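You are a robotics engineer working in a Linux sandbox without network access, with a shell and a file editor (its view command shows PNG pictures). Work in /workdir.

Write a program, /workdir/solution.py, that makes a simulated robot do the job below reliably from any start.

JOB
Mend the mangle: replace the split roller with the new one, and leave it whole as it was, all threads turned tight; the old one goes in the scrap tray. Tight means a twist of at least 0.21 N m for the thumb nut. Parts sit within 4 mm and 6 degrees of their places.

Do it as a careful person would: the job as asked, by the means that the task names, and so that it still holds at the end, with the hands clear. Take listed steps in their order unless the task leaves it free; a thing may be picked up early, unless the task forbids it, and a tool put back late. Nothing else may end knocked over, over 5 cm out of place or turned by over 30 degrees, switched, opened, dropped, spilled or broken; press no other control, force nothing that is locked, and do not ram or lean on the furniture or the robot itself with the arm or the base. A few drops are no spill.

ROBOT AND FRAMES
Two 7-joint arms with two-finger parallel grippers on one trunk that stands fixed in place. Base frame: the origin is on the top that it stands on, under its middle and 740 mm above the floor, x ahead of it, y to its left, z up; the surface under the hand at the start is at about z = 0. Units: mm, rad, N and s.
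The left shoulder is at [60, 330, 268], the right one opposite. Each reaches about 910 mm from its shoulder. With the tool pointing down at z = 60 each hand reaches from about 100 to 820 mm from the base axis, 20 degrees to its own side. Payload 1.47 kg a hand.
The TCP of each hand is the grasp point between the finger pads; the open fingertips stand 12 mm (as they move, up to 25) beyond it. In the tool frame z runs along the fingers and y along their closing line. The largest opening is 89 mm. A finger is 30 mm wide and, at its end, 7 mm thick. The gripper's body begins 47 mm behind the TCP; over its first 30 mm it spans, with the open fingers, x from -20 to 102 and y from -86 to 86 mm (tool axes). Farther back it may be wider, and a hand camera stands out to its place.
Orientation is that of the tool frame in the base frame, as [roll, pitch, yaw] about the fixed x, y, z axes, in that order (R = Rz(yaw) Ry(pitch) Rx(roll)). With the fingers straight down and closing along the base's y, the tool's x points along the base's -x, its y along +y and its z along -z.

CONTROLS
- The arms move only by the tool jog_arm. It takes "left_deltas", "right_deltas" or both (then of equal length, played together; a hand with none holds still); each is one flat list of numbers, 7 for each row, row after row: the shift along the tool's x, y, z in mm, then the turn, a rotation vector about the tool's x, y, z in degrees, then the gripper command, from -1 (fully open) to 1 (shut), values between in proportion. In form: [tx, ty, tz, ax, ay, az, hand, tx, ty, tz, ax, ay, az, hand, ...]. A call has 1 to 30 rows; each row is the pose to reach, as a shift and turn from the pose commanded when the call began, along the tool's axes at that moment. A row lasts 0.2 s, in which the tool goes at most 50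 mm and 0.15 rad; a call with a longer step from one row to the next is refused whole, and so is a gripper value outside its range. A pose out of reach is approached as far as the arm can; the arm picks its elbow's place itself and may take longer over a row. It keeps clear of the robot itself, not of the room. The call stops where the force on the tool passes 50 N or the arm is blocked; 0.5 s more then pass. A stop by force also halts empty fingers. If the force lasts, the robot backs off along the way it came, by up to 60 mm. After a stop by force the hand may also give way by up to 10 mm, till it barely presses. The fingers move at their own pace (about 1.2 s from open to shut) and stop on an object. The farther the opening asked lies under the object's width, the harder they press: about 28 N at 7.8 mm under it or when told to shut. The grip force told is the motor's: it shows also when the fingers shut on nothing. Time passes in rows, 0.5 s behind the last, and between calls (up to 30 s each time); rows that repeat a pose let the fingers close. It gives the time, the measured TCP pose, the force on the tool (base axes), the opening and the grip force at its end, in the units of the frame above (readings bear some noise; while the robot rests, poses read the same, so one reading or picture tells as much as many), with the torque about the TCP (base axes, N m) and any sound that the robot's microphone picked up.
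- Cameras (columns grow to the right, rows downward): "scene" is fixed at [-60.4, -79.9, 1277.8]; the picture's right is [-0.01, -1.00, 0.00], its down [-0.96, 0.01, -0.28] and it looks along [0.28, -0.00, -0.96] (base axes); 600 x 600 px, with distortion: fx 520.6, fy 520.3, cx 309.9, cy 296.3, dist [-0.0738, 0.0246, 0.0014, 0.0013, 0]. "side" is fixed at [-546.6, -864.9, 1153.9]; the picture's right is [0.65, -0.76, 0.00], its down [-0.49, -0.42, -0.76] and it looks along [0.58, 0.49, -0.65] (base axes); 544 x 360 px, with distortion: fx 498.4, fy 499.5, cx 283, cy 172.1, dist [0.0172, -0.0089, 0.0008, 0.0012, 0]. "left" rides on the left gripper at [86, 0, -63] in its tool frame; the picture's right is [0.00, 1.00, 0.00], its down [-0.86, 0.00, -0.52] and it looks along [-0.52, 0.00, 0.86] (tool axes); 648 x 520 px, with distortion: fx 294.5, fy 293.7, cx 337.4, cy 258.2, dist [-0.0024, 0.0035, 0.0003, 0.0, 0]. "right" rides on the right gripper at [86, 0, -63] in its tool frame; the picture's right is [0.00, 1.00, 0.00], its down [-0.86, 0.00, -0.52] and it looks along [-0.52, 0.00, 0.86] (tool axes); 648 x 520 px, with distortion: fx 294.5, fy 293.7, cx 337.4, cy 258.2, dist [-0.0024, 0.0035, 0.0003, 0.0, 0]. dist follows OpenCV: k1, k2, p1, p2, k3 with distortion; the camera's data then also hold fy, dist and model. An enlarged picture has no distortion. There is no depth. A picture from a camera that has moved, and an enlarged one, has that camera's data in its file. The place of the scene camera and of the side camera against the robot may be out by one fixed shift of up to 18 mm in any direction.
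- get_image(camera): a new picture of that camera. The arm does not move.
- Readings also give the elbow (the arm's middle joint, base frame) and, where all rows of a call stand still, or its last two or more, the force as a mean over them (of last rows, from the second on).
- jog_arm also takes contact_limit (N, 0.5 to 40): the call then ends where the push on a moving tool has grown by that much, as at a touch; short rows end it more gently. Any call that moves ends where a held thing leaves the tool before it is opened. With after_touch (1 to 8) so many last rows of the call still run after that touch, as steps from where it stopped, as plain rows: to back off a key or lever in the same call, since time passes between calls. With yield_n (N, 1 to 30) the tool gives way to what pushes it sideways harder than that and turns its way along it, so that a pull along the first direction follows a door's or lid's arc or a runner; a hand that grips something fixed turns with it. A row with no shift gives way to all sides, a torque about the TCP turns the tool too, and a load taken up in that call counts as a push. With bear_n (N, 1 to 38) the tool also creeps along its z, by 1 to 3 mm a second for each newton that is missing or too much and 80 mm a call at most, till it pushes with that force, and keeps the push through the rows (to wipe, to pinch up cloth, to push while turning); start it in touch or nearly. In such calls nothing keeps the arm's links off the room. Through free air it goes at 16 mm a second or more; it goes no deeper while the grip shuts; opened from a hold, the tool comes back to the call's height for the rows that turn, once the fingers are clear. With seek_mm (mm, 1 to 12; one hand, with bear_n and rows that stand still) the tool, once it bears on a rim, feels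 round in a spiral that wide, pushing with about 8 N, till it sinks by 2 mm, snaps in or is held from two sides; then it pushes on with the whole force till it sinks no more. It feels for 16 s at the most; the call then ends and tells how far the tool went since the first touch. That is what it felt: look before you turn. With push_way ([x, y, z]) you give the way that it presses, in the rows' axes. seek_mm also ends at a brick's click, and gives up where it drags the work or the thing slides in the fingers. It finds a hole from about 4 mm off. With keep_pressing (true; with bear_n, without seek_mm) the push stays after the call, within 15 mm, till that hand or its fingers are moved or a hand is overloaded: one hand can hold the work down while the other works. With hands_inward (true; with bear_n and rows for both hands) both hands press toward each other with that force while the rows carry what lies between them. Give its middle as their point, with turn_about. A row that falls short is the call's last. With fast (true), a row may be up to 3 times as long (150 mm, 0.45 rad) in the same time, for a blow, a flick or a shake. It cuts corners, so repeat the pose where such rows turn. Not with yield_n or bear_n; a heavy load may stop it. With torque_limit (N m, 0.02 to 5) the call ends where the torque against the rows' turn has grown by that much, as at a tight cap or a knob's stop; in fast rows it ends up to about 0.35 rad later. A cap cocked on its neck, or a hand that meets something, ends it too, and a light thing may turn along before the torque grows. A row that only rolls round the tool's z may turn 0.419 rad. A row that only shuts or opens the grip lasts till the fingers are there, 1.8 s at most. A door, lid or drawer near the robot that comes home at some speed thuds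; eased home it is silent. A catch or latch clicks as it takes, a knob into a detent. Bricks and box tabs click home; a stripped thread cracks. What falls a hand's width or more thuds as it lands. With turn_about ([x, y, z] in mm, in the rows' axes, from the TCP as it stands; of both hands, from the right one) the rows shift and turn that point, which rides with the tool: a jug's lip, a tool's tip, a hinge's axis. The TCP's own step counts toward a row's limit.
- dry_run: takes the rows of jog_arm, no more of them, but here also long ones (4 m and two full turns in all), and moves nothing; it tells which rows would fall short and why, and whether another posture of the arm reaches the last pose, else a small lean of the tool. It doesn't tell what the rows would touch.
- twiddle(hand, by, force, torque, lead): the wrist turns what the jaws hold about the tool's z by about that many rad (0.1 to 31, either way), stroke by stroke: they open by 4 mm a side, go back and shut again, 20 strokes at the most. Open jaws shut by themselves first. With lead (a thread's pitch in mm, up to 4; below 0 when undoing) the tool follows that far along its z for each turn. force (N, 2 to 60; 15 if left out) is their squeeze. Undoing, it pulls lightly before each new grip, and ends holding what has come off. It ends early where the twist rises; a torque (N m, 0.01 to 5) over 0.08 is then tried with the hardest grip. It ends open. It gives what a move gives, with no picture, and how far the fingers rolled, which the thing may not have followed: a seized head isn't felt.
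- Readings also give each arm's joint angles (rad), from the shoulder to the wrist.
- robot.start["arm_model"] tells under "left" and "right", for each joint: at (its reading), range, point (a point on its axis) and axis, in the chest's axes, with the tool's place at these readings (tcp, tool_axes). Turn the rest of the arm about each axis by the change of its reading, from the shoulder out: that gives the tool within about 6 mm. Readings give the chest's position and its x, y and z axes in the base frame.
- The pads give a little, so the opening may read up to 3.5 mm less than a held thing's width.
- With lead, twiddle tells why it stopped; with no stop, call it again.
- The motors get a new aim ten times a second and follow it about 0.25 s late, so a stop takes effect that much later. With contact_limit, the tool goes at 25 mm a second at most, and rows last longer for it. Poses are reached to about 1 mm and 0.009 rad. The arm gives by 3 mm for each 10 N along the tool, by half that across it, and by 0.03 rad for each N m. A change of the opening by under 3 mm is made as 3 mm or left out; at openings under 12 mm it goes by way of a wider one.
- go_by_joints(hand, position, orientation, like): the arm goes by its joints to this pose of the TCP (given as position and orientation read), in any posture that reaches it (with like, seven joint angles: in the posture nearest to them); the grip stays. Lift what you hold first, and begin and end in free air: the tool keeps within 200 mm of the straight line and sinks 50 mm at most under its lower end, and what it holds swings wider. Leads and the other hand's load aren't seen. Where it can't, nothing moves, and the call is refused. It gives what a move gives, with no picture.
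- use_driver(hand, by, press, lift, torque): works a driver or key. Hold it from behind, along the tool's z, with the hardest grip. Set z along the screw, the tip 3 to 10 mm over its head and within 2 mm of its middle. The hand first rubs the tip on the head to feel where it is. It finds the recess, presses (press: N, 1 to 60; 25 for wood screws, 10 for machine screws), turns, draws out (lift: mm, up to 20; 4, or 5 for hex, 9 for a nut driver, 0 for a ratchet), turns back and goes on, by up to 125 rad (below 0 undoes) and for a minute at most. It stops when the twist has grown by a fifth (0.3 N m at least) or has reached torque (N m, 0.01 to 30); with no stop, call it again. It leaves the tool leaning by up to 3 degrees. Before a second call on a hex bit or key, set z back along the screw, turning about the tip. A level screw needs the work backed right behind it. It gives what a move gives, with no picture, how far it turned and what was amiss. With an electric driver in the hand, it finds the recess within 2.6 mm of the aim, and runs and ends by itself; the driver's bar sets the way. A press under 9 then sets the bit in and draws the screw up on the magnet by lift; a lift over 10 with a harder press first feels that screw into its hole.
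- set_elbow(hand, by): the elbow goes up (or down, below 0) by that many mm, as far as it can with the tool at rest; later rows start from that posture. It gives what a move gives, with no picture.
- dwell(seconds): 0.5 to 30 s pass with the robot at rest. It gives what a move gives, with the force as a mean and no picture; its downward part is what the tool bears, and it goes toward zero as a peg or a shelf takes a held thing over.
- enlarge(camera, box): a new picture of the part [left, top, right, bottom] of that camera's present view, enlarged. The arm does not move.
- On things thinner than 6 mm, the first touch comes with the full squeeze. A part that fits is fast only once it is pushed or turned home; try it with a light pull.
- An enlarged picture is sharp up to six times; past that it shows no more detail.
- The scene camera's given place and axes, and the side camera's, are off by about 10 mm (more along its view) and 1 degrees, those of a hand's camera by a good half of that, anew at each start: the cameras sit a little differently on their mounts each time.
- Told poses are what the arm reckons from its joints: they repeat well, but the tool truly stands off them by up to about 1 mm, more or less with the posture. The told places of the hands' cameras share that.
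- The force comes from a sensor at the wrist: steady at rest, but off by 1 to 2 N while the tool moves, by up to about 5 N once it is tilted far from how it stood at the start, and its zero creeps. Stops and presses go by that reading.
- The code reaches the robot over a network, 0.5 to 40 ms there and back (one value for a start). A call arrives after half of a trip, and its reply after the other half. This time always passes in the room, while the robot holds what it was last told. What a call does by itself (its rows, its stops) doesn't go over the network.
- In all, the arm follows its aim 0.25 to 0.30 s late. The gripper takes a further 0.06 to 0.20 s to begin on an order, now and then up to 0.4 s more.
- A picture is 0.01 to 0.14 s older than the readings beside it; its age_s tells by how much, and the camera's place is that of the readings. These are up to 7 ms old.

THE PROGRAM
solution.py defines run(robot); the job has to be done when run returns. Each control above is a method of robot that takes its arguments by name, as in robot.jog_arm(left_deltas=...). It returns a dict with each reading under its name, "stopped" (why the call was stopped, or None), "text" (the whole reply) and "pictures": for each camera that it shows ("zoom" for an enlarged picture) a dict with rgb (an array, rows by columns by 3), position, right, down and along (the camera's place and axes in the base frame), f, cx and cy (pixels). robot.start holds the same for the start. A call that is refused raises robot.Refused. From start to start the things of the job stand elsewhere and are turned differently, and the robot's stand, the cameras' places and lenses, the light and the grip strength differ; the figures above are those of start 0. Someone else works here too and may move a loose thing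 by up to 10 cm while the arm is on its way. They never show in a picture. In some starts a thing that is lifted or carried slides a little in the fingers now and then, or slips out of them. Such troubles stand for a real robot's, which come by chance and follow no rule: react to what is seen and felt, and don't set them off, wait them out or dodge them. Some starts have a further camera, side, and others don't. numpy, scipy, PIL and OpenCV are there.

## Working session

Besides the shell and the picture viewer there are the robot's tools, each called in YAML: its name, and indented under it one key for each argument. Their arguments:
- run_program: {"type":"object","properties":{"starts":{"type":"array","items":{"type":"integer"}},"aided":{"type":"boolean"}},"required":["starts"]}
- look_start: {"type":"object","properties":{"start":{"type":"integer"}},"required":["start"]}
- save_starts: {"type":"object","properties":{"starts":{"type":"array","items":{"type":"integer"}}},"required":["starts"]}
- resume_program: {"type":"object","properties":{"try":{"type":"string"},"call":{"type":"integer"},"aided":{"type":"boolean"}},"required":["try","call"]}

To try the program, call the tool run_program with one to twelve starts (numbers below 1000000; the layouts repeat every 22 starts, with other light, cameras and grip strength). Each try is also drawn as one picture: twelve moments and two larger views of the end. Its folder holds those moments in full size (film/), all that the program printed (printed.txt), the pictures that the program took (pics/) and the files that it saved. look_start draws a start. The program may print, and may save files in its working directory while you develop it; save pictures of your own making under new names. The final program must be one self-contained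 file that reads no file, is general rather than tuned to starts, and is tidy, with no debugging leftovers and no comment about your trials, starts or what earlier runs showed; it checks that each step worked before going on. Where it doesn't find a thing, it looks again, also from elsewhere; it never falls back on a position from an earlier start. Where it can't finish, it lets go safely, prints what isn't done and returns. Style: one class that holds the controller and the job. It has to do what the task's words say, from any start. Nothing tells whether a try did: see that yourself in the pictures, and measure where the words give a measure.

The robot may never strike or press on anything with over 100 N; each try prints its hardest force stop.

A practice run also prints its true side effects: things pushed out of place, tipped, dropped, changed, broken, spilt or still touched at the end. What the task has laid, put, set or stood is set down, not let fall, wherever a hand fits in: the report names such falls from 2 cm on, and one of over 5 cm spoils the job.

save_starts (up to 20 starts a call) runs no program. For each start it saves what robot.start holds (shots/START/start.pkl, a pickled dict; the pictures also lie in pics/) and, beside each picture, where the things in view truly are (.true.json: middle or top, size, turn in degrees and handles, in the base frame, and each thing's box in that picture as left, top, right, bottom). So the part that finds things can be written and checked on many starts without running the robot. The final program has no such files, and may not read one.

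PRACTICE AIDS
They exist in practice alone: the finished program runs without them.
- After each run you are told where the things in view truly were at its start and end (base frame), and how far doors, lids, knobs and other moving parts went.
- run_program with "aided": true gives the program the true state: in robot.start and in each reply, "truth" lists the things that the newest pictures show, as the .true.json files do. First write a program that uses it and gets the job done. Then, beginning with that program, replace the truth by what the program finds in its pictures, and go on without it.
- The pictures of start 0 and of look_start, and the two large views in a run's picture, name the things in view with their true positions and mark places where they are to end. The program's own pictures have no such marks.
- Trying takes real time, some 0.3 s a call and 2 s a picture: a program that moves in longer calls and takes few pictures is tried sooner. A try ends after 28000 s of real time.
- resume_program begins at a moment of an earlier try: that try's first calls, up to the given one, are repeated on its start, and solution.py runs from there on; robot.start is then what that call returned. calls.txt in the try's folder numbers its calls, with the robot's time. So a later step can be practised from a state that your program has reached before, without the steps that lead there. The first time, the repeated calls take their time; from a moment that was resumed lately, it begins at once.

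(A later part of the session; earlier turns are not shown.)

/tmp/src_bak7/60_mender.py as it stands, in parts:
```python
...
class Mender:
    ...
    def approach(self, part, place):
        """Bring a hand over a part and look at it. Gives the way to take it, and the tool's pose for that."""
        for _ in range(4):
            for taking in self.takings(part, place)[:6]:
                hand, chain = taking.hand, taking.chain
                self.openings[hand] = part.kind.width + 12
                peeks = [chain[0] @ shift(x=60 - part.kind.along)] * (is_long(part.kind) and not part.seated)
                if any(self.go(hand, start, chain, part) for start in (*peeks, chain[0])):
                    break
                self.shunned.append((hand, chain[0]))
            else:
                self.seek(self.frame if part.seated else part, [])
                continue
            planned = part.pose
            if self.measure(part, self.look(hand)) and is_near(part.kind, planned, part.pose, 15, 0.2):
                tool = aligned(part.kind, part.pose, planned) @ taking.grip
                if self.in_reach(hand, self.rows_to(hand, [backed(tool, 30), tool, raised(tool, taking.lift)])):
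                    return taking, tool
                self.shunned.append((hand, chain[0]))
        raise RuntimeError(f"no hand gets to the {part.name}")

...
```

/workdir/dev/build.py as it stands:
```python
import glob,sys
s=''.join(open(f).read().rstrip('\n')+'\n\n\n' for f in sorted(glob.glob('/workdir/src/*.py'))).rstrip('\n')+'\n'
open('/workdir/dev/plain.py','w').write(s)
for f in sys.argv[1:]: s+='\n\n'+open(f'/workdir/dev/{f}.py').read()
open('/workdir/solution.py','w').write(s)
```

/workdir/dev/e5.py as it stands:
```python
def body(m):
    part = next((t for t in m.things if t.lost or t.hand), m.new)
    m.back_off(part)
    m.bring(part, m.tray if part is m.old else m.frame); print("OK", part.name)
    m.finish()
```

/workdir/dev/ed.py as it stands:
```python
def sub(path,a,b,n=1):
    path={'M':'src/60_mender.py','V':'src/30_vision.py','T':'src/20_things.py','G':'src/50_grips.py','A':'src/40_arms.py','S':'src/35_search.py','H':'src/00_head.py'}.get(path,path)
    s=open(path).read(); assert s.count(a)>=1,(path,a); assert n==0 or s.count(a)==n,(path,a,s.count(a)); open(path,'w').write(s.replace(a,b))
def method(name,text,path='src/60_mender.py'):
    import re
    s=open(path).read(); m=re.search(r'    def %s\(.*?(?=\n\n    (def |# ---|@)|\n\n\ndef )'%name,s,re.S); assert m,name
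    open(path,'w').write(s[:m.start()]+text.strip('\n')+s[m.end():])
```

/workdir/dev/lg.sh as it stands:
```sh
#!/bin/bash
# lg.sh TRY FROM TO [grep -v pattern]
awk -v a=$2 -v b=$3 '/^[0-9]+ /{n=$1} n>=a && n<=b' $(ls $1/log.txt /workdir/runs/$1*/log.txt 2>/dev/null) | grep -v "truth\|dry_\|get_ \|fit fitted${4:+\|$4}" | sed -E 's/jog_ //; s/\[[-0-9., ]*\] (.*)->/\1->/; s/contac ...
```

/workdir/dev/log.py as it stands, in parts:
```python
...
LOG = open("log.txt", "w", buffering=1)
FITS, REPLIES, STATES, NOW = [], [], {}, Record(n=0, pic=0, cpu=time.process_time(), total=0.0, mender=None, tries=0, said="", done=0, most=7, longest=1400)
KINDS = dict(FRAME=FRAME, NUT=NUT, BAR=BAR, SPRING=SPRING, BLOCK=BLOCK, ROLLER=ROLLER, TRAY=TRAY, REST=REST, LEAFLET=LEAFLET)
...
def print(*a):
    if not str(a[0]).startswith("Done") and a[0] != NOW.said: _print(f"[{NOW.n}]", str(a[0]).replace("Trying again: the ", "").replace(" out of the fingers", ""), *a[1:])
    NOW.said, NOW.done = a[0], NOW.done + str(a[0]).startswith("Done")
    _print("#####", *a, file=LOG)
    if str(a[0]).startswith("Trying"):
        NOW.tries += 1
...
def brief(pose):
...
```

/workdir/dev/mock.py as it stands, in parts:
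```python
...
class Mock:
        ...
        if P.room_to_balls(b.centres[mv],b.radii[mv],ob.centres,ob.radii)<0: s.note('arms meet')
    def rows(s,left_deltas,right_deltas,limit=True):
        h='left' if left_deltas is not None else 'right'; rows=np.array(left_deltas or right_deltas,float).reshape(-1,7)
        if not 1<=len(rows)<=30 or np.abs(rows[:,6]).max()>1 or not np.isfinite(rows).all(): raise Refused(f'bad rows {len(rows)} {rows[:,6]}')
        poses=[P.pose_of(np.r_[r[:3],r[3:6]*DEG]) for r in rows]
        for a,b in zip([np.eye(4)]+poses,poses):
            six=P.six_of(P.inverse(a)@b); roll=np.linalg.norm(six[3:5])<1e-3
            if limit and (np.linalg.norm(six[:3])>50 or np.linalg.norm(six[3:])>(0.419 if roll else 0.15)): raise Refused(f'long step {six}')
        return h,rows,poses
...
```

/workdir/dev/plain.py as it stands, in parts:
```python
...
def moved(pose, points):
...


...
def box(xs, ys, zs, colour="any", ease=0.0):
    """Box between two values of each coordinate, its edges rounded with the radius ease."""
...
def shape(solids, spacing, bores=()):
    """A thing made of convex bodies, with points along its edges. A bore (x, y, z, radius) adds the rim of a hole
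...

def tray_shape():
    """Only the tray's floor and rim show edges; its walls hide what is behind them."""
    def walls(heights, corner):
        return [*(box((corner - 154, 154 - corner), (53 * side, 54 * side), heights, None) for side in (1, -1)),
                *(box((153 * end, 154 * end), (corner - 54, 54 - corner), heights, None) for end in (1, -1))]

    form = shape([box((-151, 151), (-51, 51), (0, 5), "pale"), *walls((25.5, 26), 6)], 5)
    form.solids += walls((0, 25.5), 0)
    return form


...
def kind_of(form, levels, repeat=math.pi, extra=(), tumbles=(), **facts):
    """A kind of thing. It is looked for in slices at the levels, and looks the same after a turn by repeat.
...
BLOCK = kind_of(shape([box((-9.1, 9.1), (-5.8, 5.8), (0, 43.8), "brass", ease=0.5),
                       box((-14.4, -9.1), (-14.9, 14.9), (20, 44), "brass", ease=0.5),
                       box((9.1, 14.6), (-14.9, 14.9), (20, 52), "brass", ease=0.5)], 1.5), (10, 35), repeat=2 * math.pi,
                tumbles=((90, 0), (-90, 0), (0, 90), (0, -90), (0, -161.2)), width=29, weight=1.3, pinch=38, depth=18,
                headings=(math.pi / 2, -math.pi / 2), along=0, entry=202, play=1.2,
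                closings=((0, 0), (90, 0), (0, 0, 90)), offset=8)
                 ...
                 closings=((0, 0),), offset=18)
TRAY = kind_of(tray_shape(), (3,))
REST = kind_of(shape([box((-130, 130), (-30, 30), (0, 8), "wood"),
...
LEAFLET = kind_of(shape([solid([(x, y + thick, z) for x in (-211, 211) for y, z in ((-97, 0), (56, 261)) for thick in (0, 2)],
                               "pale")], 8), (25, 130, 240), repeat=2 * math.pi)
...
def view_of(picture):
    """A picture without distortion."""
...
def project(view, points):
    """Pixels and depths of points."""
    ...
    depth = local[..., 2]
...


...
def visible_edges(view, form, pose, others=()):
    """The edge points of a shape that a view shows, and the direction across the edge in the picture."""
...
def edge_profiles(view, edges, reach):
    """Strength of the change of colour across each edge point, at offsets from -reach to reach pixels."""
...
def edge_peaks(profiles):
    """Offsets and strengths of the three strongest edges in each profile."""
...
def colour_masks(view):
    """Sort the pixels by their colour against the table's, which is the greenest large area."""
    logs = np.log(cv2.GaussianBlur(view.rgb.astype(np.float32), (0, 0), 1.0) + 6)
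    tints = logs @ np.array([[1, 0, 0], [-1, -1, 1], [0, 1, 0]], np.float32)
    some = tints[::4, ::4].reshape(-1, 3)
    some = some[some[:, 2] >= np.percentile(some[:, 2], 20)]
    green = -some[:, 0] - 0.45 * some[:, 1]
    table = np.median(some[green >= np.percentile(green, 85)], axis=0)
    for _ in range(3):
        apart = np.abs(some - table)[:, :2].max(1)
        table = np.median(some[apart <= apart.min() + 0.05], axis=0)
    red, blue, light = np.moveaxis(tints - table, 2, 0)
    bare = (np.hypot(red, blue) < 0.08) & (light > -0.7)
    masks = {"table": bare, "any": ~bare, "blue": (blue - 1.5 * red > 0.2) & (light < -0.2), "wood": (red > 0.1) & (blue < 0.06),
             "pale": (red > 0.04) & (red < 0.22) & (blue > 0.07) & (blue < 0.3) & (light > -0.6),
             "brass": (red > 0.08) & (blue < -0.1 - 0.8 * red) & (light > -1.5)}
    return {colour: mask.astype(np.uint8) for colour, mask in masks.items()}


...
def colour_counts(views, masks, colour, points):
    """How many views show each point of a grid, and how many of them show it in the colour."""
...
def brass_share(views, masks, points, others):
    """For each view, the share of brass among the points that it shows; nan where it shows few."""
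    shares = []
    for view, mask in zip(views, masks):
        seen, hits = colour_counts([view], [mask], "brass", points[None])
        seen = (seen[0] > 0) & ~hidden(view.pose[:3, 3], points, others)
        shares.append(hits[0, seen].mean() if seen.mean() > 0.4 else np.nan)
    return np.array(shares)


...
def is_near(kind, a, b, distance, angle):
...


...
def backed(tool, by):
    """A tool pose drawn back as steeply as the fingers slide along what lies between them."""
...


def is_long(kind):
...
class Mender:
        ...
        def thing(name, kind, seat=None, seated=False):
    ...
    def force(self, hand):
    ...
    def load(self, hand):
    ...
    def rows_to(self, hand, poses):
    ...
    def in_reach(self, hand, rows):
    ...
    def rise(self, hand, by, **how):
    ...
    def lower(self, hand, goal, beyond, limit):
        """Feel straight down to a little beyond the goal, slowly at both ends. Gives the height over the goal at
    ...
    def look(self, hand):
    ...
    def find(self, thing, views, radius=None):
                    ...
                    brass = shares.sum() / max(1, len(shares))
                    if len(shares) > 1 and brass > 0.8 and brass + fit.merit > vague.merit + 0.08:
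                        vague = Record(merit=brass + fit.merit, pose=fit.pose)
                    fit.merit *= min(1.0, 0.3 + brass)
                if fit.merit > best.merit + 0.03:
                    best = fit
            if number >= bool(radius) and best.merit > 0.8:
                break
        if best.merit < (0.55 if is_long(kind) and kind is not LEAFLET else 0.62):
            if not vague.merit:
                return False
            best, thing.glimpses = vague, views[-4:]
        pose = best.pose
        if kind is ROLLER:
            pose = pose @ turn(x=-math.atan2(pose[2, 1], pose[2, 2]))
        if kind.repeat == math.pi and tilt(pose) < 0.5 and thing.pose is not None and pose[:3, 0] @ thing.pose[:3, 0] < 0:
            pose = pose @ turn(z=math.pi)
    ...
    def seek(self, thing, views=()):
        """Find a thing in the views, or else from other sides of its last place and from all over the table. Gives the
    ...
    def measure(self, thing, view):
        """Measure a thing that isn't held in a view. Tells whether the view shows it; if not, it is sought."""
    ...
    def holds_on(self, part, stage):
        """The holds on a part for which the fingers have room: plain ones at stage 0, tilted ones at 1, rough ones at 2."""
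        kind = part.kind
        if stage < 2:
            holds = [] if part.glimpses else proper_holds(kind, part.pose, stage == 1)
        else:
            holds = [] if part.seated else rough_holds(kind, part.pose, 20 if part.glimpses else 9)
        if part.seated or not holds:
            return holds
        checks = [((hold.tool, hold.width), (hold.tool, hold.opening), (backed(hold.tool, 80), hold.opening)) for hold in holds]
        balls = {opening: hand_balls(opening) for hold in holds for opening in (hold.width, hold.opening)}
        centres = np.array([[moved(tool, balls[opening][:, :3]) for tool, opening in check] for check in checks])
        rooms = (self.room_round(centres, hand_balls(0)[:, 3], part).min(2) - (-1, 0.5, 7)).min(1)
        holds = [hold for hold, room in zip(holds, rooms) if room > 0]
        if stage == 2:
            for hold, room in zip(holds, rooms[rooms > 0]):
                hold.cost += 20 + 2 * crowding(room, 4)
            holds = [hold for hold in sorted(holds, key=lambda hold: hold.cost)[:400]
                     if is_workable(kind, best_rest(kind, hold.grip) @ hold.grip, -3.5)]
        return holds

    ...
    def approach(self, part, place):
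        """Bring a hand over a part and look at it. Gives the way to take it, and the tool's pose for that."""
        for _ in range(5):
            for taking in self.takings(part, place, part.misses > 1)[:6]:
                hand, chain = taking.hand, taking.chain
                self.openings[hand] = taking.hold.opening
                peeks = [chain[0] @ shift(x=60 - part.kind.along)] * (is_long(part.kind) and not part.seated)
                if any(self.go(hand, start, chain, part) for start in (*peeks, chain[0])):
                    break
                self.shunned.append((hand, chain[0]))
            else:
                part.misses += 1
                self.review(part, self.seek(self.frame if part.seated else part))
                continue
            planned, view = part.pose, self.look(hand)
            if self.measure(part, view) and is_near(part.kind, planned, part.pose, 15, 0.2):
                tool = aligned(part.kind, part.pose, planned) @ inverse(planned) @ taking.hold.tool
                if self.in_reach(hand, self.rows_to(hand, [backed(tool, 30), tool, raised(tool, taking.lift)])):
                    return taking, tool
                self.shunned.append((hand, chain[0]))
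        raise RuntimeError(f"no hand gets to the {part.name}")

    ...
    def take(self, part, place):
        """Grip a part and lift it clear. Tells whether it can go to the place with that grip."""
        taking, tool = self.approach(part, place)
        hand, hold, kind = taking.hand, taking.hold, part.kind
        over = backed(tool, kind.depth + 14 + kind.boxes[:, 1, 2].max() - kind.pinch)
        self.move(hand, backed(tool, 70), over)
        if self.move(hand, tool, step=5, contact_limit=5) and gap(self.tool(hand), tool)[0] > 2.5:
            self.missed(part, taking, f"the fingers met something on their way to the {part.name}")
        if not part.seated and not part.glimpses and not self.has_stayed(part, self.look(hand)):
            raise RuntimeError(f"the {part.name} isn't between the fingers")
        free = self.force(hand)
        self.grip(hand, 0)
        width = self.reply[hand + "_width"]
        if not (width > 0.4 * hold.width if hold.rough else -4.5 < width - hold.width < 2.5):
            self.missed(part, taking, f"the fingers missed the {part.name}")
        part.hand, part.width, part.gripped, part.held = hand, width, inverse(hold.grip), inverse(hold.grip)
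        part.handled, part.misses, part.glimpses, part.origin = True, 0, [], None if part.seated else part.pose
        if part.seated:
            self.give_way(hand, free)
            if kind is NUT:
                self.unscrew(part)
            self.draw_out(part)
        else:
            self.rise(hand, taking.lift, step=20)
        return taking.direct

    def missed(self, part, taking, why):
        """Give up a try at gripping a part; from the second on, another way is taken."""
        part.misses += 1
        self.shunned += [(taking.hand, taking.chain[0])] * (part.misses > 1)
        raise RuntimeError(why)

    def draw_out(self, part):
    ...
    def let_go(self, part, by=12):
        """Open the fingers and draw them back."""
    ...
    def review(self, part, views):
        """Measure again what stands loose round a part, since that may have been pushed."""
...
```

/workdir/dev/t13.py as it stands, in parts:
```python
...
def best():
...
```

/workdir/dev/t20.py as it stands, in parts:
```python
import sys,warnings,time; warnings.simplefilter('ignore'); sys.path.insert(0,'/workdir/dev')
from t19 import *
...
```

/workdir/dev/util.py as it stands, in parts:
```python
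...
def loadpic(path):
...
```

resume_program:
  try: "022_start133"
  call: 120
  aided: true

```text
start 133: the program ran to its end; ended at 317 s after 43 calls; force stops 0; side effects: none; picture: runs/023_start133/film.png
truly, at the start (base frame, mm): mangle frame middle [237.0, 245.0, 117.0], turned -83.0 degrees; crank roller middle [241.0, 215.0, 64.0], turned -83.0 degrees; new roller middle [273.0, -229.0, 30.0], turned -72.0 degrees; bearing block middle [222.0, 364.0, 160.0], turned 97.0 degrees; bearing block middle [253.0, 126.0, 160.0], turned -83.0 degrees; leaf spring middle [237.0, 245.0, 190.0], turned -83.0 degrees; top bar middle [237.0, 245.0, 210.0], turned -83.0 degrees; thumb nut middle [201.0, 362.0, 227.0], turned -83.0 degrees; thumb nut middle [273.0, 129.0, 227.0], turned -83.0 degrees; split roller middle [237.0, 245.0, 129.0], turned -83.0 degrees; scrap top [370.0, 516.0, 4.0], turned -97.0 degrees; scrap tray middle [370.0, 516.0, 15.0], turned -97.0 degrees
truly, at the end (base frame, mm): mangle frame middle [237.0, 245.0, 117.0], turned -83.0 degrees; crank roller middle [241.0, 215.0, 64.0], turned -83.0 degrees; new roller middle [273.0, -229.0, 30.0], turned -72.0 degrees; bearing block middle [222.0, 364.0, 160.0], turned 97.0 degrees; bearing block middle [253.0, 126.0, 160.0], turned -83.0 degrees; leaf spring middle [238.0, 245.0, 189.0], turned -83.0 degrees; top bar middle [569.0, 227.0, 8.0], turned -83.0 degrees; thumb nut middle [424.0, 348.0, 9.0], turned -43.0 degrees; thumb nut middle [448.0, 155.0, 9.0], turned -2.0 degrees; split roller middle [237.0, 245.0, 129.0], turned -83.0 degrees; scrap top [370.0, 516.0, 4.0], turned -97.0 degrees
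[160] OK leaf spring
[163] cpu 12 t 317.1
```

resume_program:
  try: "022_start128"
  call: 141
  aided: true

```text
start 128: the program ran to its end; ended at 1154 s after 469 calls; force stops 0; side effects: none; picture: runs/024_start128/film.png
truly, at the start (base frame, mm): mangle frame middle [187.0, -99.0, 117.0], turned -81.0 degrees; crank roller middle [192.0, -129.0, 64.0], turned -81.0 degrees; new roller middle [235.0, -461.0, 29.0], turned -94.0 degrees; bearing block middle [168.0, 20.0, 160.0], turned 99.0 degrees; bearing block middle [206.0, -217.0, 160.0], turned -81.0 degrees; leaf spring middle [187.0, -99.0, 190.0], turned -81.0 degrees; top bar middle [187.0, -99.0, 210.0], turned -81.0 degrees; thumb nut middle [147.0, 17.0, 227.0], turned -81.0 degrees; thumb nut middle [226.0, -214.0, 227.0], turned -81.0 degrees; split roller middle [187.0, -99.0, 129.0], turned -81.0 degrees; scrap top [312.0, 268.0, 4.0], turned -112.0 degrees
truly, at the end (base frame, mm): mangle frame middle [187.0, -99.0, 117.0], turned -81.0 degrees; crank roller middle [192.0, -129.0, 64.0], turned -81.0 degrees; new roller middle [235.0, -461.0, 29.0], turned -94.0 degrees; bearing block middle [390.0, 160.0, 15.0], turned -135.0 degrees; bearing block middle [206.0, -217.0, 160.0], turned -81.0 degrees; leaf spring middle [158.0, -660.0, 11.0], turned 159.0 degrees; top bar middle [521.0, -59.0, 8.0], turned -81.0 degrees; thumb nut middle [378.0, 12.0, 9.0], turned -148.0 degrees; thumb nut middle [400.0, -180.0, 9.0], turned -47.0 degrees; split roller middle [187.0, -99.0, 129.0], turned -81.0 degrees; scrap top [315.0, 273.0, 4.0], turned -110.0 degrees; scrap tray middle [315.0, 273.0, 15.0], turned -110.0 degrees
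[227] Trying again: no hand gets to the first bearing block.
[284] fingers met something on their way to the first bearing block.
[353] Trying again: no hand gets to the first bearing block.
[573] fingers met something on their way to the first bearing block.
[609] ABORT KeyError: 'too many tries'
[609] cpu 277 t 1154.4
```

resume_program:
  try: "022_start135"
  call: 164
  aided: true

```text
start 135: the program ran to its end; ended at 424 s after 74 calls; force stops 0; side effects: mg scrap was pushed out of place; mg split is still touched; mg scrap is still touched; picture: runs/025_start135/film.png
truly, at the start (base frame, mm): mangle frame middle [190.0, 4.0, 117.0], turned -98.0 degrees; crank roller middle [185.0, -26.0, 64.0], turned -98.0 degrees; new roller middle [300.0, -300.0, 34.0], turned 0.0 degrees; bearing block middle [207.0, 123.0, 160.0], turned 82.0 degrees; bearing block middle [172.0, -115.0, 160.0], turned -98.0 degrees; leaf spring middle [190.0, 4.0, 190.0], turned -98.0 degrees; top bar middle [190.0, 4.0, 210.0], turned -98.0 degrees; thumb nut middle [186.0, 126.0, 227.0], turned -98.0 degrees; thumb nut middle [193.0, -117.0, 227.0], turned -98.0 degrees; split roller middle [190.0, 4.0, 129.0], turned -98.0 degrees; scrap top [308.0, 413.0, 4.0], turned -71.0 degrees
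truly, at the end (base frame, mm): mangle frame middle [190.0, 4.0, 117.0], turned -98.0 degrees; crank roller middle [185.0, -26.0, 64.0], turned -98.0 degrees; new roller middle [300.0, -300.0, 34.0], turned 0.0 degrees; bearing block middle [366.0, 183.0, 21.0], turned -89.0 degrees; bearing block middle [353.0, -133.0, 26.0], turned -98.0 degrees; leaf spring middle [569.0, 445.0, 11.0], turned -98.0 degrees; top bar middle [498.0, 179.0, 8.0], turned -68.0 degrees; thumb nut middle [399.0, 85.0, 9.0], turned -93.0 degrees; thumb nut middle [376.0, -35.0, 9.0], turned -75.0 degrees; split roller middle [592.0, 299.0, 102.0], turned 81.0 degrees; scrap top [511.0, 277.0, 86.0], turned -9.0 degrees; scrap tray middle [511.0, 277.0, 97.0], turned -9.0 degrees
[177] fingers missed the split roller.
[208] left arm fell short of its way.
[221] split roller found no even ground.
[235] left arm fell short of its way.
[237] ABORT KeyError: 'too many tries'
[237] cpu 10 t 423.8
```

resume_program:
  try: "022_start124"
  call: 162
  aided: true

```text
start 124: the program ran to its end; ended at 352 s after 25 calls; force stops 0; side effects: none; picture: runs/026_start124/film.png
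truly, at the start (base frame, mm): mangle frame middle [184.0, -27.0, 117.0], turned -80.0 degrees; crank roller middle [189.0, -57.0, 64.0], turned -80.0 degrees; new roller middle [300.0, -400.0, 34.0], turned 0.0 degrees; bearing block middle [162.0, 92.0, 160.0], turned 100.0 degrees; bearing block middle [205.0, -145.0, 160.0], turned -80.0 degrees; leaf spring middle [184.0, -27.0, 190.0], turned -80.0 degrees; top bar middle [184.0, -27.0, 210.0], turned -80.0 degrees; thumb nut middle [142.0, 88.0, 227.0], turned -80.0 degrees; thumb nut middle [225.0, -141.0, 227.0], turned -80.0 degrees; split roller middle [184.0, -27.0, 129.0], turned -80.0 degrees; scrap top [300.0, 367.0, 4.0], turned -96.0 degrees; mangle leaflet middle [565.0, -450.0, 133.0], turned -90.0 degrees; roller rest middle [300.0, -400.0, 19.0], turned -90.0 degrees
truly, at the end (base frame, mm): mangle frame middle [184.0, -27.0, 117.0], turned -80.0 degrees; crank roller middle [189.0, -57.0, 64.0], turned -80.0 degrees; new roller middle [300.0, -400.0, 34.0], turned 0.0 degrees; bearing block middle [441.0, -3.0, 15.0], turned 93.0 degrees; bearing block middle [353.0, -300.0, 26.0], turned -80.0 degrees; leaf spring middle [232.0, -540.0, 11.0], turned 160.0 degrees; top bar middle [496.0, 36.0, 8.0], turned -80.0 degrees; thumb nut middle [421.0, 94.0, 9.0], turned 136.0 degrees; thumb nut middle [400.0, -109.0, 9.0], turned -58.0 degrees; split roller middle [300.0, 364.0, 26.0], turned -6.0 degrees; scrap top [300.0, 367.0, 4.0], turned -96.0 degrees
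[184] OK split roller
[186] cpu 7 t 352.0
```

```bash
cd /workdir && W=190 dev/lg.sh 025_start135 164 200 "measure_m\|mangle (" | head -50; echo; W=190 dev/lg.sh 024_start128 141 190 "measure_m\|mangle (\|look_at" | head -30;  W=190 dev/lg.sh 024_start128 275 285 "measure_m\|mangle (\|look_at"
```

```text
164 t329 L back_off>grip 1r -> [307.2,413.1,121.4] (0.0 0.1 18.8) F[0.12,0.12,0.09] T[-0.01,0.0,-0.01] w55.7 
166 t330 L body>back_off 3r -> [307.6,412.8,196.6] (0.0 0.0 18.8) F[0.1,0.1,-0.1] T[0.0,0.01,0.0] w55.7 
168 t333 L look_at>go 8r -> [464.2,412.3,340.0] (-0.1 0.4 -0.1) F[-0.1,0.2,0.1] T[-0.02,-0.01,-0.01] w55.7 
 find split roller True 260 [169] (361.2 360.1 21.9 | 0.0 0.5 -161.9) was (307.2 412.9 22.0 | 0.0 0.0 -161.3) shares [0.82,0.37,0.36]
 find scrap tray True 150 [169] (306.1 420.5 0.0 | 0.0 0.0 18.0) was (307.7 413.2 0.0 | 0.0 0.0 18.5) shares [0.98,0.97]
 find top bar True 150 [169] (497.6 178.7 0.0 | -0.0 0.0 111.8) was (496.0 180.0 0.0 | 0.0 0.0 112.0) shares [0.84]
 find leaf spring True 150 [169] (568.7 444.7 -0.0 | 0.0 0.0 81.8) was (568.0 444.0 0.0 | 0.0 0.0 81.9) shares [0.8,0.78,0.77]
 find first bearing block True 150 [169] (365.7 191.2 46.1 | 180.0 -18.8 -90.7) was (352.0 276.0 0.0 | 0.0 0.0 111.8) shares [0.87,0.49,0.46]
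171 t340 L approach>go 8r -> [417.3,378.3,114.4] (0.0 -0.6 17.8) F[0.1,0.2,0.1] T[-0.02,0.01,-0.01] w55.7 
 find split roller True 150 [172] (362.3 360.7 24.4 | 0.0 0.7 -162.0) was (361.2 360.1 21.9 | 0.0 0.5 -161.9) shares [0.84,0.82]
174 t341 L take>move 3r -> [361.9,361.4,84.2] (0.0 -0.6 17.8) F[0.2,0.3,0.3] T[-0.04,0.02,-0.01] w55.7 
175 t343 L take>move 10r {'cl': 5} -> [362.4,361.2,36.2] (-0.0 -0.6 17.7) F[0.1,0.1,-0.2] T[0.0,-0.01,0.0] w55.7 
 fit has_stayed ROLLER [176] (362.3 361.1 24.4 | 0.0 0.2 -161.9) moved [-0.15 -0.32 0.02] [ 0. -0.54 0.05] share 0.89 n 103
177 t349 L take>grip 1r -> [361.9,361.4,35.9] (0.3 -0.6 17.9) F[0.13,-0.09,0.1] T[0.04,0.34,0.0] w46.7 
##### Trying again: the fingers missed the split roller.
178 t350 L back_off>grip 1r -> [362.4,360.7,36.0] (0.0 -0.7 17.9) F[0.03,0.27,0.04] T[-0.05,0.0,-0.01] w56.4 
180 t351 L bring>back_off 3r -> [362.2,360.8,111.3] (0.0 -0.8 17.9) F[0.2,0.4,0.2] T[-0.06,0.01,-0.02] w56.4 
182 t353 L approach>go 3r -> [419.5,379.2,116.8] (0.0 -0.7 17.9) F[0.1,0.2,0.1] T[-0.03,0.01,0.0] w56.4 
 find split roller True 150 [183] (362.1 360.6 24.5 | 0.0 0.8 -162.0) was (362.3 360.7 24.4 | 0.0 0.7 -162.0) shares [0.81]
185 t354 L take>move 3r -> [361.3,360.4,85.0] (0.0 -0.7 17.9) F[0.2,0.3,0.1] T[-0.04,0.02,0.0] w56.4 
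186 t357 L take>move 10r {'cl': 5} -> [362.0,360.6,36.8] (-0.1 -0.7 17.9) F[0.2,0.2,0.0] T[-0.02,0.02,-0.01] w56.4 
 fit has_stayed ROLLER [187] (362.1 360.7 24.9 | 0.0 0.2 -162.0) moved [-0.04 -0.07 0.35] [ 0.01 -0.59 0.04] share 0.90 n 103
188 t362 L take>grip 1r -> [361.8,360.7,36.8] (0.3 -0.7 17.9) F[0.06,0.0,-0.04] T[-0.08,0.65,-0.07] w46.7 
##### Trying again: the fingers missed the split roller.
189 t364 L back_off>grip 1r -> [361.8,360.7,36.8] (0.4 -0.8 17.9) F[0.07,0.12,-0.04] T[-0.03,-0.02,0.0] w56.4 
191 t365 L bring>back_off 3r -> [361.3,360.4,111.4] (-0.1 -0.9 17.9) F[0.0,0.1,0.2] T[-0.01,0.01,-0.02] w56.4 
193 t371 L approach>go 25r -> [305.1,341.9,116.0] (-0.1 0.7 -162.0) F[0.1,0.3,0.3] T[-0.04,0.01,-0.01] w56.4 
 find split roller True 150 [194] (361.1 357.5 22.0 | 0.0 -0.2 -162.2) was (362.1 360.6 24.5 | 0.0 0.8 -162.0) shares [0.87,0.71]
196 t372 L take>move 3r -> [361.6,358.2,82.3] (0.0 -0.2 -162.1) F[0.1,0.1,0.2] T[0.0,0.0,0.0] w56.4 
197 t375 L take>move 10r {'cl': 5} -> [361.0,357.6,33.7] (-0.0 -0.1 -162.0) F[0.1,0.1,0.5] T[-0.01,0.01,-0.01] w56.4 
 fit has_stayed ROLLER [198] (361.1 357.3 22.5 | -0.0 -0.1 -162.1) moved [0.03 0.12 0.52] [-0. 0.01 0.09] share 0.90 n 103
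199 t380 L take>grip 1r -> [361.2,357.9,34.1] (-0.2 -0.1 -162.0) F[-1.18,2.49,1.42] T[0.19,0.18,-0.01] w46.4 
200 t382 L rise>move 3r -> [360.5,357.8,90.8] (0.6 0.0 -162.0) F[0.2,0.2,-9.0] T[-0.22,-0.17,0.0] w46.4 

141 t276 R back_off>grip 1r -> [280.1,85.6,212.9] (0.1 0.3 9.2) F[-0.45,-0.28,0.19] T[0.04,-0.07,0.01] w41.2 
143 t277 R body>back_off 3r -> [280.5,85.2,287.3] (0.1 0.3 9.1) F[-0.4,-0.3,0.2] T[0.06,-0.07,0.0] w41.2 
 find first bearing block False 260 [146] was (279.7 85.3 0.0 | 0.0 0.0 99.2) shares [0.63,0.6,0.34]
 find first bearing block False 260 [146,149] was (279.7 85.3 0.0 | 0.0 0.0 99.2) shares [0.49,0.43,0.4]
 find first bearing block False 260 [146,149,153] was (279.7 85.3 0.0 | 0.0 0.0 99.2) shares [0.44,0.32,0.31]
 find first bearing block True None [149,153,157] (371.4 177.9 14.9 | -90.0 -0.0 -134.7) was (279.7 85.3 0.0 | 0.0 0.0 99.2) shares [0.87,0.72,0.59]
 find scrap tray True 150 [149,153,157] (315.5 270.9 0.0 | 0.0 0.0 159.7) was (311.9 270.1 0.0 | 0.0 0.0 158.0) shares [0.93,0.91]
 find first thumb nut True 150 [149,153,157] (378.2 11.6 -0.0 | 0.0 -0.0 160.0) was (376.0 12.0 0.0 | 0.0 0.0 159.2) shares [0.81,0.8]
 find top bar True 150 [149,153,157] (520.5 -60.0 -0.0 | -0.0 -0.0 99.2) was (520.0 -60.0 0.0 | 0.0 0.0 99.0) shares [0.94]
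159 t315 R approach>go 13r -> [407.6,142.5,112.1] (0.3 -55.2 134.8) F[0.0,-0.4,0.3] T[0.02,-0.07,-0.05] w41.2 
 find first bearing block False 150 [160] was (371.4 177.9 14.9 | -90.0 -0.0 -134.7) shares [0.63,0.57,0.55]
 find first bearing block False 260 [163] was (371.4 177.9 14.9 | -90.0 -0.0 -134.7) shares [0.64,0.6,0.51]
 find first bearing block False 260 [163,167] was (371.4 177.9 14.9 | -90.0 -0.0 -134.7) shares [0.68,0.67,0.57]
169 t335 R step_aside>go 21r -> [250.7,-580.2,450.1] (-0.0 0.0 -99.9) F[-0.3,-0.3,0.3] T[0.05,-0.04,0.02] w41.2 
 find first bearing block True 260 [163,167,172] (374.2 180.3 14.9 | -90.0 -0.0 -138.6) was (371.4 177.9 14.9 | -90.0 -0.0 -134.7) shares [0.69,0.68,0.66]
175 t344 L go>change_posture 1r -> [506.8,256.4,369.9] (-0.0 0.0 30.1) F[0.0,-0.3,0.7] T[0.06,0.01,0.01] w41.5 
176 t347 L go_b go>change_posture -> [407.3,142.1,370.1] (-0.1 -54.7 131.5) F[0.4,0.7,0.4] T[-0.1,0.03,0.05] w41.2 
178 t350 L approach>go 8r -> [406.8,143.9,111.7] (0.2 -55.3 131.2) F[0.2,0.6,0.2] T[-0.07,0.03,0.03] w41.2 
 find first bearing block False 150 [179] was (374.2 180.3 14.9 | -90.0 -0.0 -138.6) shares [0.64,0.63,0.54]
 find first bearing block False 260 [182] was (374.2 180.3 14.9 | -90.0 -0.0 -138.6) shares [0.76,0.7,0.44]
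 find first bearing block True 260 [182,185] (371.9 179.8 14.9 | -90.0 -0.0 -135.4) was (374.2 180.3 14.9 | -90.0 -0.0 -138.6) shares [0.73,0.72,0.61]
187 t368 L approach>go 27r -> [407.3,144.1,112.0] (-0.1 -55.1 134.6) F[0.1,0.5,0.5] T[-0.08,-0.01,0.01] w41.2 
 find first bearing block False 150 [188] was (371.9 179.8 14.9 | -90.0 -0.0 -135.4) shares [0.69,0.54,0.51]
 find first bearing block False 260 [275] was (372.6 179.6 14.9 | -90.0 -0.0 -135.9) shares [0.74,0.69,0.53]
 find first bearing block True 260 [275,278] (372.2 180.1 14.9 | -90.0 -0.0 -135.2) was (372.6 179.6 14.9 | -90.0 -0.0 -135.9) shares [0.68,0.62,0.56]
280 t528 L approach>go 9r -> [403.4,148.6,116.0] (-0.0 -5.3 -45.1) F[-0.2,-0.8,0.4] T[0.12,-0.03,0.01] w41.2 
 find first bearing block True 150 [281] (372.6 178.9 14.9 | -90.0 -0.0 -135.9) was (372.2 180.1 14.9 | -90.0 -0.0 -135.2) shares [0.86,0.65,0.35]
283 t530 L take>move 2r -> [403.9,147.4,81.0] (-0.1 -4.8 -45.7) F[-0.2,-0.7,0.4] T[0.1,-0.02,0.0] w41.2 
284 t532 L take>move 10r {'cl': 5} -> [403.8,146.9,46.0] (0.1 -4.8 -45.7) F[-0.8,-0.7,1.3] T[0.15,-0.06,0.02] w41.2 STOP 10
##### Trying again: the fingers met something on their way to the first bearing block.
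285 t533 L back_off>grip 1r -> [403.9,146.8,46.0] (-0.0 -4.9 -45.7) F[-0.49,-0.64,0.85] T[0.13,-0.07,0.02] w41.5 
```

```bash
cd /workdir && sed -n 30,60p dev/rec.py | cut -c1-220; python3 dev/rec.py 024_start128 2 3 160:BLOCK 163:BLOCK 167:BLOCK 179:BLOCK 182:BLOCK 281:BLOCK
```

```text
def sheet(ims,cols,path='/workdir/pics/m.png'):
    h=max(i.shape[0] for i in ims); w=max(i.shape[1] for i in ims); ims=[np.pad(i,((0,h-i.shape[0]),(0,w-i.shape[1]),(0,0))) for i in ims]
    while len(ims)%cols: ims.append(ims[0]*0)
    cv2.imwrite(path,np.vstack([np.hstack(ims[i:i+cols]) for i in range(0,len(ims),cols)])[:,:,::-1])
if __name__=='__main__':
    r=load(sys.argv[1]); scale=float(sys.argv[2]); cols=int(sys.argv[3]); ims=[]
    for a in sys.argv[4:]:
        c,_,name=a.partition(':'); crop=name.endswith('+'); name=name.rstrip('+')
        fs=[f for f in r.fits if f['n']==int(c) and f['name'].startswith(name)]
        if fs:
            f=max(fs,key=lambda f:f['share']); ims+=[overlay(r,f,scale,crop,k) for k in range(len(f['views']))]
        else: ims.append(cv2.resize(loadpic([v for k,v in r.files.items() if k[0]==int(c)][0])['rgb'],None,fx=scale,fy=scale))
    sheet(ims,cols)
```

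```bash
cd /workdir && python3 dev/rec.py 024_start128 2.5 3 160:BLOCK+ 163:BLOCK+ 179:BLOCK+ 182:BLOCK+ 188:BLOCK+ 281:BLOCK+ && python3 -c "
import cv2; print(cv2.imread('/workdir/pics/m.png').shape)"
```

```text
(676, 747, 3)
```

View /workdir/pics/m.png

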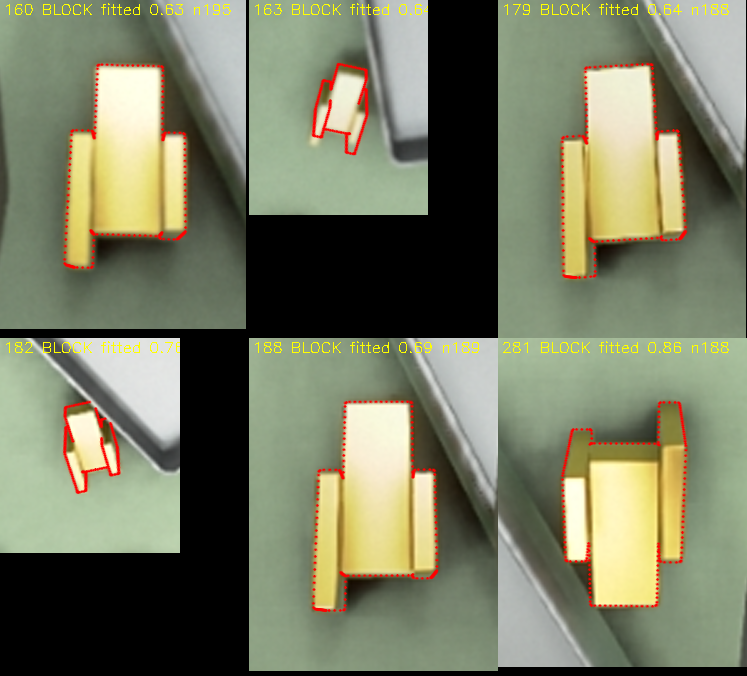

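```bash
cd /workdir && cat > /tmp/q.py <<'E'
import sys; sys.path.insert(0,'/workdir/dev')
from t20 import *
r=load('024_start128')
print([x for x in r.replies[160-r.first]['truth'] if 'scrap' in x['name']])
for c in (160,163,179,281):
    f=max((f for f in r.fits if f['n']==c and f['name']=='BLOCK'),key=lambda f:f['share'])
    cc,h,pose,px,out=f['views'][0]; v=view_of(loadpic(r.files[cc,h])); v.pose=pose
    pts=moved(f['pose'],0.85*BLOCK.outposts+0.15*BLOCK.middle); q=np.rint(project(v,pts)[0]).astype(int); m=colour_masks(v)['brass'][q[:,1],q[:,0]]
    print(c,m.mean(),v.rgb[q[:,1],q[:,0]][m==0][:8].tolist())
    e=Record(pixels=px[out]); v.covers=[]; v.balls=Record(centres=np.zeros((0,3)),radii=np.zeros(0)); e=visible_edges(v,BLOCK.form,f['pose']); o,s=edge_peaks(edge_profiles(v,e,4))
    d=np.where(s>4,np.abs(o),9).min(1)[e.outline]; print('   ',[(t,round((d<t).mean(),2)) for t in (0.7,1,1.3,1.6,2,3)])
for c in (157,284):
    import pickle; d=pickle.loads(r.states[c]); print(brief(d['things'][1]['pose']))
print(r.replies[284-r.first]['kw']['right_deltas'][-7:], r.replies[284-r.first]['stopped'])
E
OMP_NUM_THREADS=1 python3 /tmp/q.py 2>&1 | cut -c1-700
```

```text
[{'name': 'scrap', 'top': [315.0, 272.0, 4.0], 'size': [104.0, 304.0], 'yaw': -110.0}, {'name': 'scrap tray', 'centre': [315.0, 272.0, 15.0], 'size': [110.0, 310.0, 30.0], 'yaw': -110.0, 'tilt': 0, 'foot_top_z': [0.0, 30.0]}]
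160 0.675 [[255, 255, 230], [240, 232, 155], [255, 253, 224], [240, 230, 194], [252, 241, 195], [255, 255, 230], [255, 255, 234], [253, 243, 197]]
    [(0.7, np.float64(0.58)), (1, np.float64(0.63)), (1.3, np.float64(0.74)), (1.6, np.float64(0.84)), (2, np.float64(0.92)), (3, np.float64(0.95))]
163 0.05 [[223, 221, 193], [205, 189, 137], [237, 233, 201], [227, 221, 186], [115, 107, 61], [157, 172, 141], [169, 165, 133], [234, 231, 202]]
    [(0.7, np.float64(0.5)), (1, np.float64(0.62)), (1.3, np.float64(0.69)), (1.6, np.float64(0.72)), (2, np.float64(0.77)), (3, np.float64(0.84))]
179 0.55 [[242, 241, 215], [228, 217, 152], [208, 189, 117], [242, 236, 207], [232, 222, 187], [236, 225, 189], [225, 214, 138], [45, 45, 27]]
    [(0.7, np.float64(0.53)), (1, np.float64(0.64)), (1.3, np.float64(0.81)), (1.6, np.float64(0.93)), (2, np.float64(0.97)), (3, np.float64(0.99))]
281 0.7 [[255, 243, 168], [254, 241, 161], [255, 247, 190], [243, 229, 151], [255, 255, 237], [48, 51, 37], [252, 240, 161], [252, 240, 157]]
    [(0.7, np.float64(0.74)), (1, np.float64(0.86)), (1.3, np.float64(0.95)), (1.6, np.float64(0.97)), (2, np.float64(0.98)), (3, np.float64(0.99))]
(315.5 270.9 0.0 | 0.0 0.0 159.7)
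(315.5 270.9 0.0 | 0.0 0.0 159.7)
Traceback (most recent call last):
  File "/tmp/q.py", line 14, in <module>
    print(r.replies[284-r.first]['kw']['right_deltas'][-7:], r.replies[284-r.first]['stopped'])
          ~~~~~~~~~~~~~~~~~~~~~~~~~~~~^^^^^^^^^^^^^^^^
KeyError: 'right_deltas'
```

```bash
cd /workdir && cat > /tmp/e8.py <<'E'
import sys; sys.path.insert(0,'dev')
from ed import *
sub('S','''    return {colour: mask''','''    masks["gleam"] = masks["brass"] | (red > 0.08) & (red < 0.22) & (blue < 0.15) & (light > 0.05)
    return {colour: mask''')
sub('S','''"""For each view, the share of brass among the points that it shows; nan where it shows few."""''','''"""For each view, the share of brass or its glare among the points that it shows; nan where it shows few."""''')
sub('S','colour_counts([view], [mask], "brass", points[None])','colour_counts([view], [mask], "gleam", points[None])')
sub('T','''def tray_shape():
    """Only the tray's floor and rim show edges; its walls hide what is behind them."""
    def walls(heights, corner):
        return [*(box((corner - 154, 154 - corner), (53 * side, 54 * side), heights, None) for side in (1, -1)),
                *(box((153 * end, 154 * end), (corner - 54, 54 - corner), heights, None) for end in (1, -1))]

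    form = shape([box((-151, 151), (-51, 51), (0, 5), "pale"), *walls((25.5, 26), 6)], 5)
    form.solids += walls((0, 25.5), 0)
    return form
''','''def tray_walls(inner, outer, heights, corner=0):
    half = outer - corner
    return [*(box((-100 - half, 100 + half), (inner * side, outer * side), heights, None) for side in (1, -1)),
            *(box(((100 + inner) * end, (100 + outer) * end), (-half, half), heights, None) for end in (1, -1))]


def tray_shape():
    """Only the tray's floor and rim show edges; its walls hide what is behind them."""
    form = shape([box((-151, 151), (-51, 51), (0, 5), "pale"), *tray_walls(53, 54, (25.5, 26), 6)], 5)
    form.solids += tray_walls(53, 54, (0, 25.5))
    return form
''')
sub('T','TRAY = kind_of(tray_shape(), (3,))','TRAY = kind_of(tray_shape(), (3,), extra=tray_walls(50.5, 56.5, (0, 30)))')
sub('M','''        if best.merit < (0.55 if is_long(kind) and kind is not LEAFLET else 0.62):''','''        unmoved = best.merit and radius and not thing.lost and is_near(kind, thing.pose, best.pose, 5, 0.12)
        if best.merit < (0.5 if unmoved else 0.55 if is_long(kind) and kind is not LEAFLET else 0.62):''')
sub('M','''((hold.tool, hold.width), (hold.tool, hold.opening)''','''((hold.tool, hold.width - 6), (hold.tool, hold.opening)''')
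sub('M','for opening in (hold.width, hold.opening)}','for opening in (hold.width - 6, hold.opening)}')
sub('M','''            planned, view = part.pose, self.look(hand)
            if self.measure(part, view) and is_near(part.kind, planned, part.pose, 15, 0.2):
                tool =''','''            planned = part.pose
            seen = self.measure(part, self.look(hand))
            if is_near(part.kind, planned, part.pose, 15, 0.2):
                tool =''')
sub('M','''                if self.in_reach(hand, self.rows_to(hand, [backed(tool, 30)''','''                if seen and self.in_reach(hand, self.rows_to(hand, [backed(tool, 30)''')
sub('M','''        else:
            self.rise(hand, taking.lift, step=20)
        return taking.direct
''','''        else:
            self.rise(hand, taking.lift, step=20)
            if free[2] - self.force(hand)[2] > kind.weight + 2:
                self.lower(hand, tool, 0, 8)
                self.let_go(part)
                self.review(part, self.seek(part))
                self.missed(part, taking, f"something else came up with the {part.name}")
        return taking.direct
''')
E
python3 /tmp/e8.py && python3 dev/build.py && OMP_NUM_THREADS=1 python3 dev/t20.py 2>&1 | grep -v review | cut -c1-200 | sed -E 's/rest (True|False) vague//' | grep -A2 "^128\|^135\|^124\|^127"; python3 - <<'E'
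import sys,glob,pickle,numpy as np
# weight readings after plain lifts from the table
import re
for f in sorted(glob.glob('/workdir/runs/02[02]*/log.txt')):
    L=[l for l in open(f) if re.match(r'\d+ t',l) and 'dry_' not in l and 'get_' not in l]
    out=[]
    for i,l in enumerate(L):
        if 'rise>move' in l and 'take>grip' in L[i-1]:
            F=lambda s:float(re.search(r' F\[[^,]*,[^,]*, *([-0-9.]+)\]',s).group(1))
            out.append((round(F(L[i-2])-F(l),1),float(re.search(r' w([0-9.]+)',l).group(1))))
    if f[-11:-8] in('112','116','121','126','127','129'): print(f[-11:-8],out)
E
```

```text
124 161 split 1 views True (376.5 87.3 22.5 | 0.0 -0.7 93.8) mid [376.  87.  23.]  False truth ([376.0, 85.0, 22.0], -87.0) 1.4s
   holds [0, 150, 372] 0.1s
   takings 32 1.9s [('left', 10, True, 44, '(373.2 87.0 34.1 | 164.0 -0.7 93.8)'), ('left', 10, True, 44, '(378.9 51.3 34.1 | 180.0 -0.7 93.8)')]
--
127 135 first bear 2 views True (433.6 264.5 26.6 | 174.2 75.4 -99.9) mid [435. 290.  20.]  False truth ([435.0, 290.0, 20.0], -92.0) 3.1s
   holds [70, 0, 383] 0.3s
   takings 24 3.4s [('left', 65, False, 29, '(435.1 282.9 30.5 | -177.7 -50.5 83.9)'), ('left', 68, False, 29, '(435.0 281.0 32.1 | -177.7 -50.5 83.9)')]
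128 140 first bear 1 views True (371.3 178.1 14.9 | -90.0 -0.0 -134.9) mid [390. 160.  15.]  False truth ([390.0, 160.0, 15.0], -135.0) 1.0s
   holds [0, 0, 153] 0.3s
   takings 32 4.3s [('right', 85, False, 52, '(378.4 148.4 25.3 | 180.0 0.0 45.1)'), ('right', 87, False, 48, '(387.0 161.1 25.9 | 180.0 0.0 62.3)')]
--
135 163 split 1 views True (362.9 361.9 25.8 | 0.0 1.1 -161.5) mid [363. 362.  26.]  False truth ([361.0, 360.0, 22.0], 18.0) 0.2s
   holds [0, 0, 72] 0.1s
   takings 32 1.8s [('left', 35, True, 44, '(370.5 354.1 41.7 | -147.3 11.6 26.5)'), ('left', 37, True, 44, '(388.3 359.8 42.3 | -147.3 11.6 26.5)')]
112 [(1.3, 36.0), (1.5, 15.3), (1.4, 29.3), (2.1, 29.3), (5.3, 43.5), (5.6, 43.5), (1.5, 29.3), (1.7, 29.3), (2.0, 14.8), (1.8, 36.0), (0.8, 30.0), (0.7, 29.5)]
116 [(1.5, 36.1), (1.7, 15.2), (1.5, 29.2), (1.6, 29.2), (5.2, 43.7), (6.0, 43.9), (5.7, 43.7), (1.2, 29.2), (0.9, 29.2), (1.4, 14.7), (1.6, 36.1), (1.4, 36.1), (1.2, 29.7), (0.9, 29.7)]
121 [(1.1, 36.0), (1.3, 15.1), (1.7, 29.2), (1.3, 29.2), (1.2, 30.0), (6.2, 43.6), (5.9, 43.6), (1.1, 30.0), (1.6, 29.2), (1.0, 30.0), (1.5, 29.2), (1.6, 29.2), (1.6, 15.1), (1.7, 36.0), (0.9, 29.5), (0.6, 29.5)]
126 [(1.7, 36.0), (1.4, 15.2), (1.4, 14.8), (1.4, 29.2), (1.1, 29.2), (5.9, 43.6)]
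127 [(1.7, 35.9), (1.5, 15.1), (1.3, 29.2)]
129 [(0.8, 29.7), (1.7, 36.1), (1.4, 15.2), (1.4, 29.7), (1.3, 29.2), (1.6, 29.2), (5.7, 43.7), (5.7, 43.7), (1.0, 29.2), (1.2, 29.7), (1.5, 14.7), (0.4, 0.0), (1.2, 36.1)]
```

```bash
cd /workdir && sed -i 's/most=7, longest=1400/most=5, longest=1400/' dev/log.py && sed -i 's/^def body(m):/NOW.longest = 400\ndef body(m):/' dev/e5.py && python3 dev/build.py log state e5
```

```text
(no output)
```

resume_program:
  try: "022_start128"
  call: 141
  aided: true

```text
start 128: the program ran to its end; ended at 400 s after 72 calls; force stops 0; side effects: none; picture: runs/027_start128/film.png
truly, at the start (base frame, mm): mangle frame middle [187.0, -99.0, 117.0], turned -81.0 degrees; crank roller middle [192.0, -129.0, 64.0], turned -81.0 degrees; new roller middle [235.0, -461.0, 29.0], turned -94.0 degrees; bearing block middle [168.0, 20.0, 160.0], turned 99.0 degrees; bearing block middle [206.0, -217.0, 160.0], turned -81.0 degrees; leaf spring middle [187.0, -99.0, 190.0], turned -81.0 degrees; top bar middle [187.0, -99.0, 210.0], turned -81.0 degrees; thumb nut middle [147.0, 17.0, 227.0], turned -81.0 degrees; thumb nut middle [226.0, -214.0, 227.0], turned -81.0 degrees; split roller middle [187.0, -99.0, 129.0], turned -81.0 degrees; scrap top [312.0, 268.0, 4.0], turned -112.0 degrees
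truly, at the end (base frame, mm): mangle frame middle [187.0, -99.0, 117.0], turned -81.0 degrees; crank roller middle [192.0, -129.0, 64.0], turned -81.0 degrees; new roller middle [235.0, -461.0, 29.0], turned -94.0 degrees; bearing block middle [168.0, 20.0, 160.0], turned 99.0 degrees; bearing block middle [206.0, -217.0, 160.0], turned -81.0 degrees; leaf spring middle [158.0, -660.0, 11.0], turned 159.0 degrees; top bar middle [521.0, -59.0, 8.0], turned -81.0 degrees; thumb nut middle [378.0, 12.0, 9.0], turned -148.0 degrees; thumb nut middle [400.0, -180.0, 9.0], turned -47.0 degrees; split roller middle [187.0, -99.0, 129.0], turned -81.0 degrees; scrap top [315.0, 272.0, 4.0], turned -110.0 degrees
[209] OK first bearing block
[212] cpu 25 t 400.3
```

resume_program:
  try: "022_start135"
  call: 164
  aided: true

```text
start 135: the program ran to its end; ended at 365 s after 25 calls; force stops 0; side effects: none; picture: runs/028_start135/film.png
truly, at the start (base frame, mm): mangle frame middle [190.0, 4.0, 117.0], turned -98.0 degrees; crank roller middle [185.0, -26.0, 64.0], turned -98.0 degrees; new roller middle [300.0, -300.0, 34.0], turned 0.0 degrees; bearing block middle [207.0, 123.0, 160.0], turned 82.0 degrees; bearing block middle [172.0, -115.0, 160.0], turned -98.0 degrees; leaf spring middle [190.0, 4.0, 190.0], turned -98.0 degrees; top bar middle [190.0, 4.0, 210.0], turned -98.0 degrees; thumb nut middle [186.0, 126.0, 227.0], turned -98.0 degrees; thumb nut middle [193.0, -117.0, 227.0], turned -98.0 degrees; split roller middle [190.0, 4.0, 129.0], turned -98.0 degrees; scrap top [308.0, 413.0, 4.0], turned -71.0 degrees
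truly, at the end (base frame, mm): mangle frame middle [190.0, 4.0, 117.0], turned -98.0 degrees; crank roller middle [185.0, -26.0, 64.0], turned -98.0 degrees; new roller middle [300.0, -300.0, 34.0], turned 0.0 degrees; bearing block middle [366.0, 183.0, 21.0], turned -89.0 degrees; bearing block middle [353.0, -133.0, 26.0], turned -98.0 degrees; leaf spring middle [569.0, 445.0, 11.0], turned -98.0 degrees; top bar middle [498.0, 179.0, 8.0], turned -68.0 degrees; thumb nut middle [399.0, 85.0, 9.0], turned -93.0 degrees; thumb nut middle [376.0, -35.0, 9.0], turned -75.0 degrees; split roller middle [305.0, 423.0, 26.0], turned 18.0 degrees; scrap top [303.0, 424.0, 4.0], turned -72.0 degrees
[186] OK split roller
[188] cpu 10 t 365.0
```

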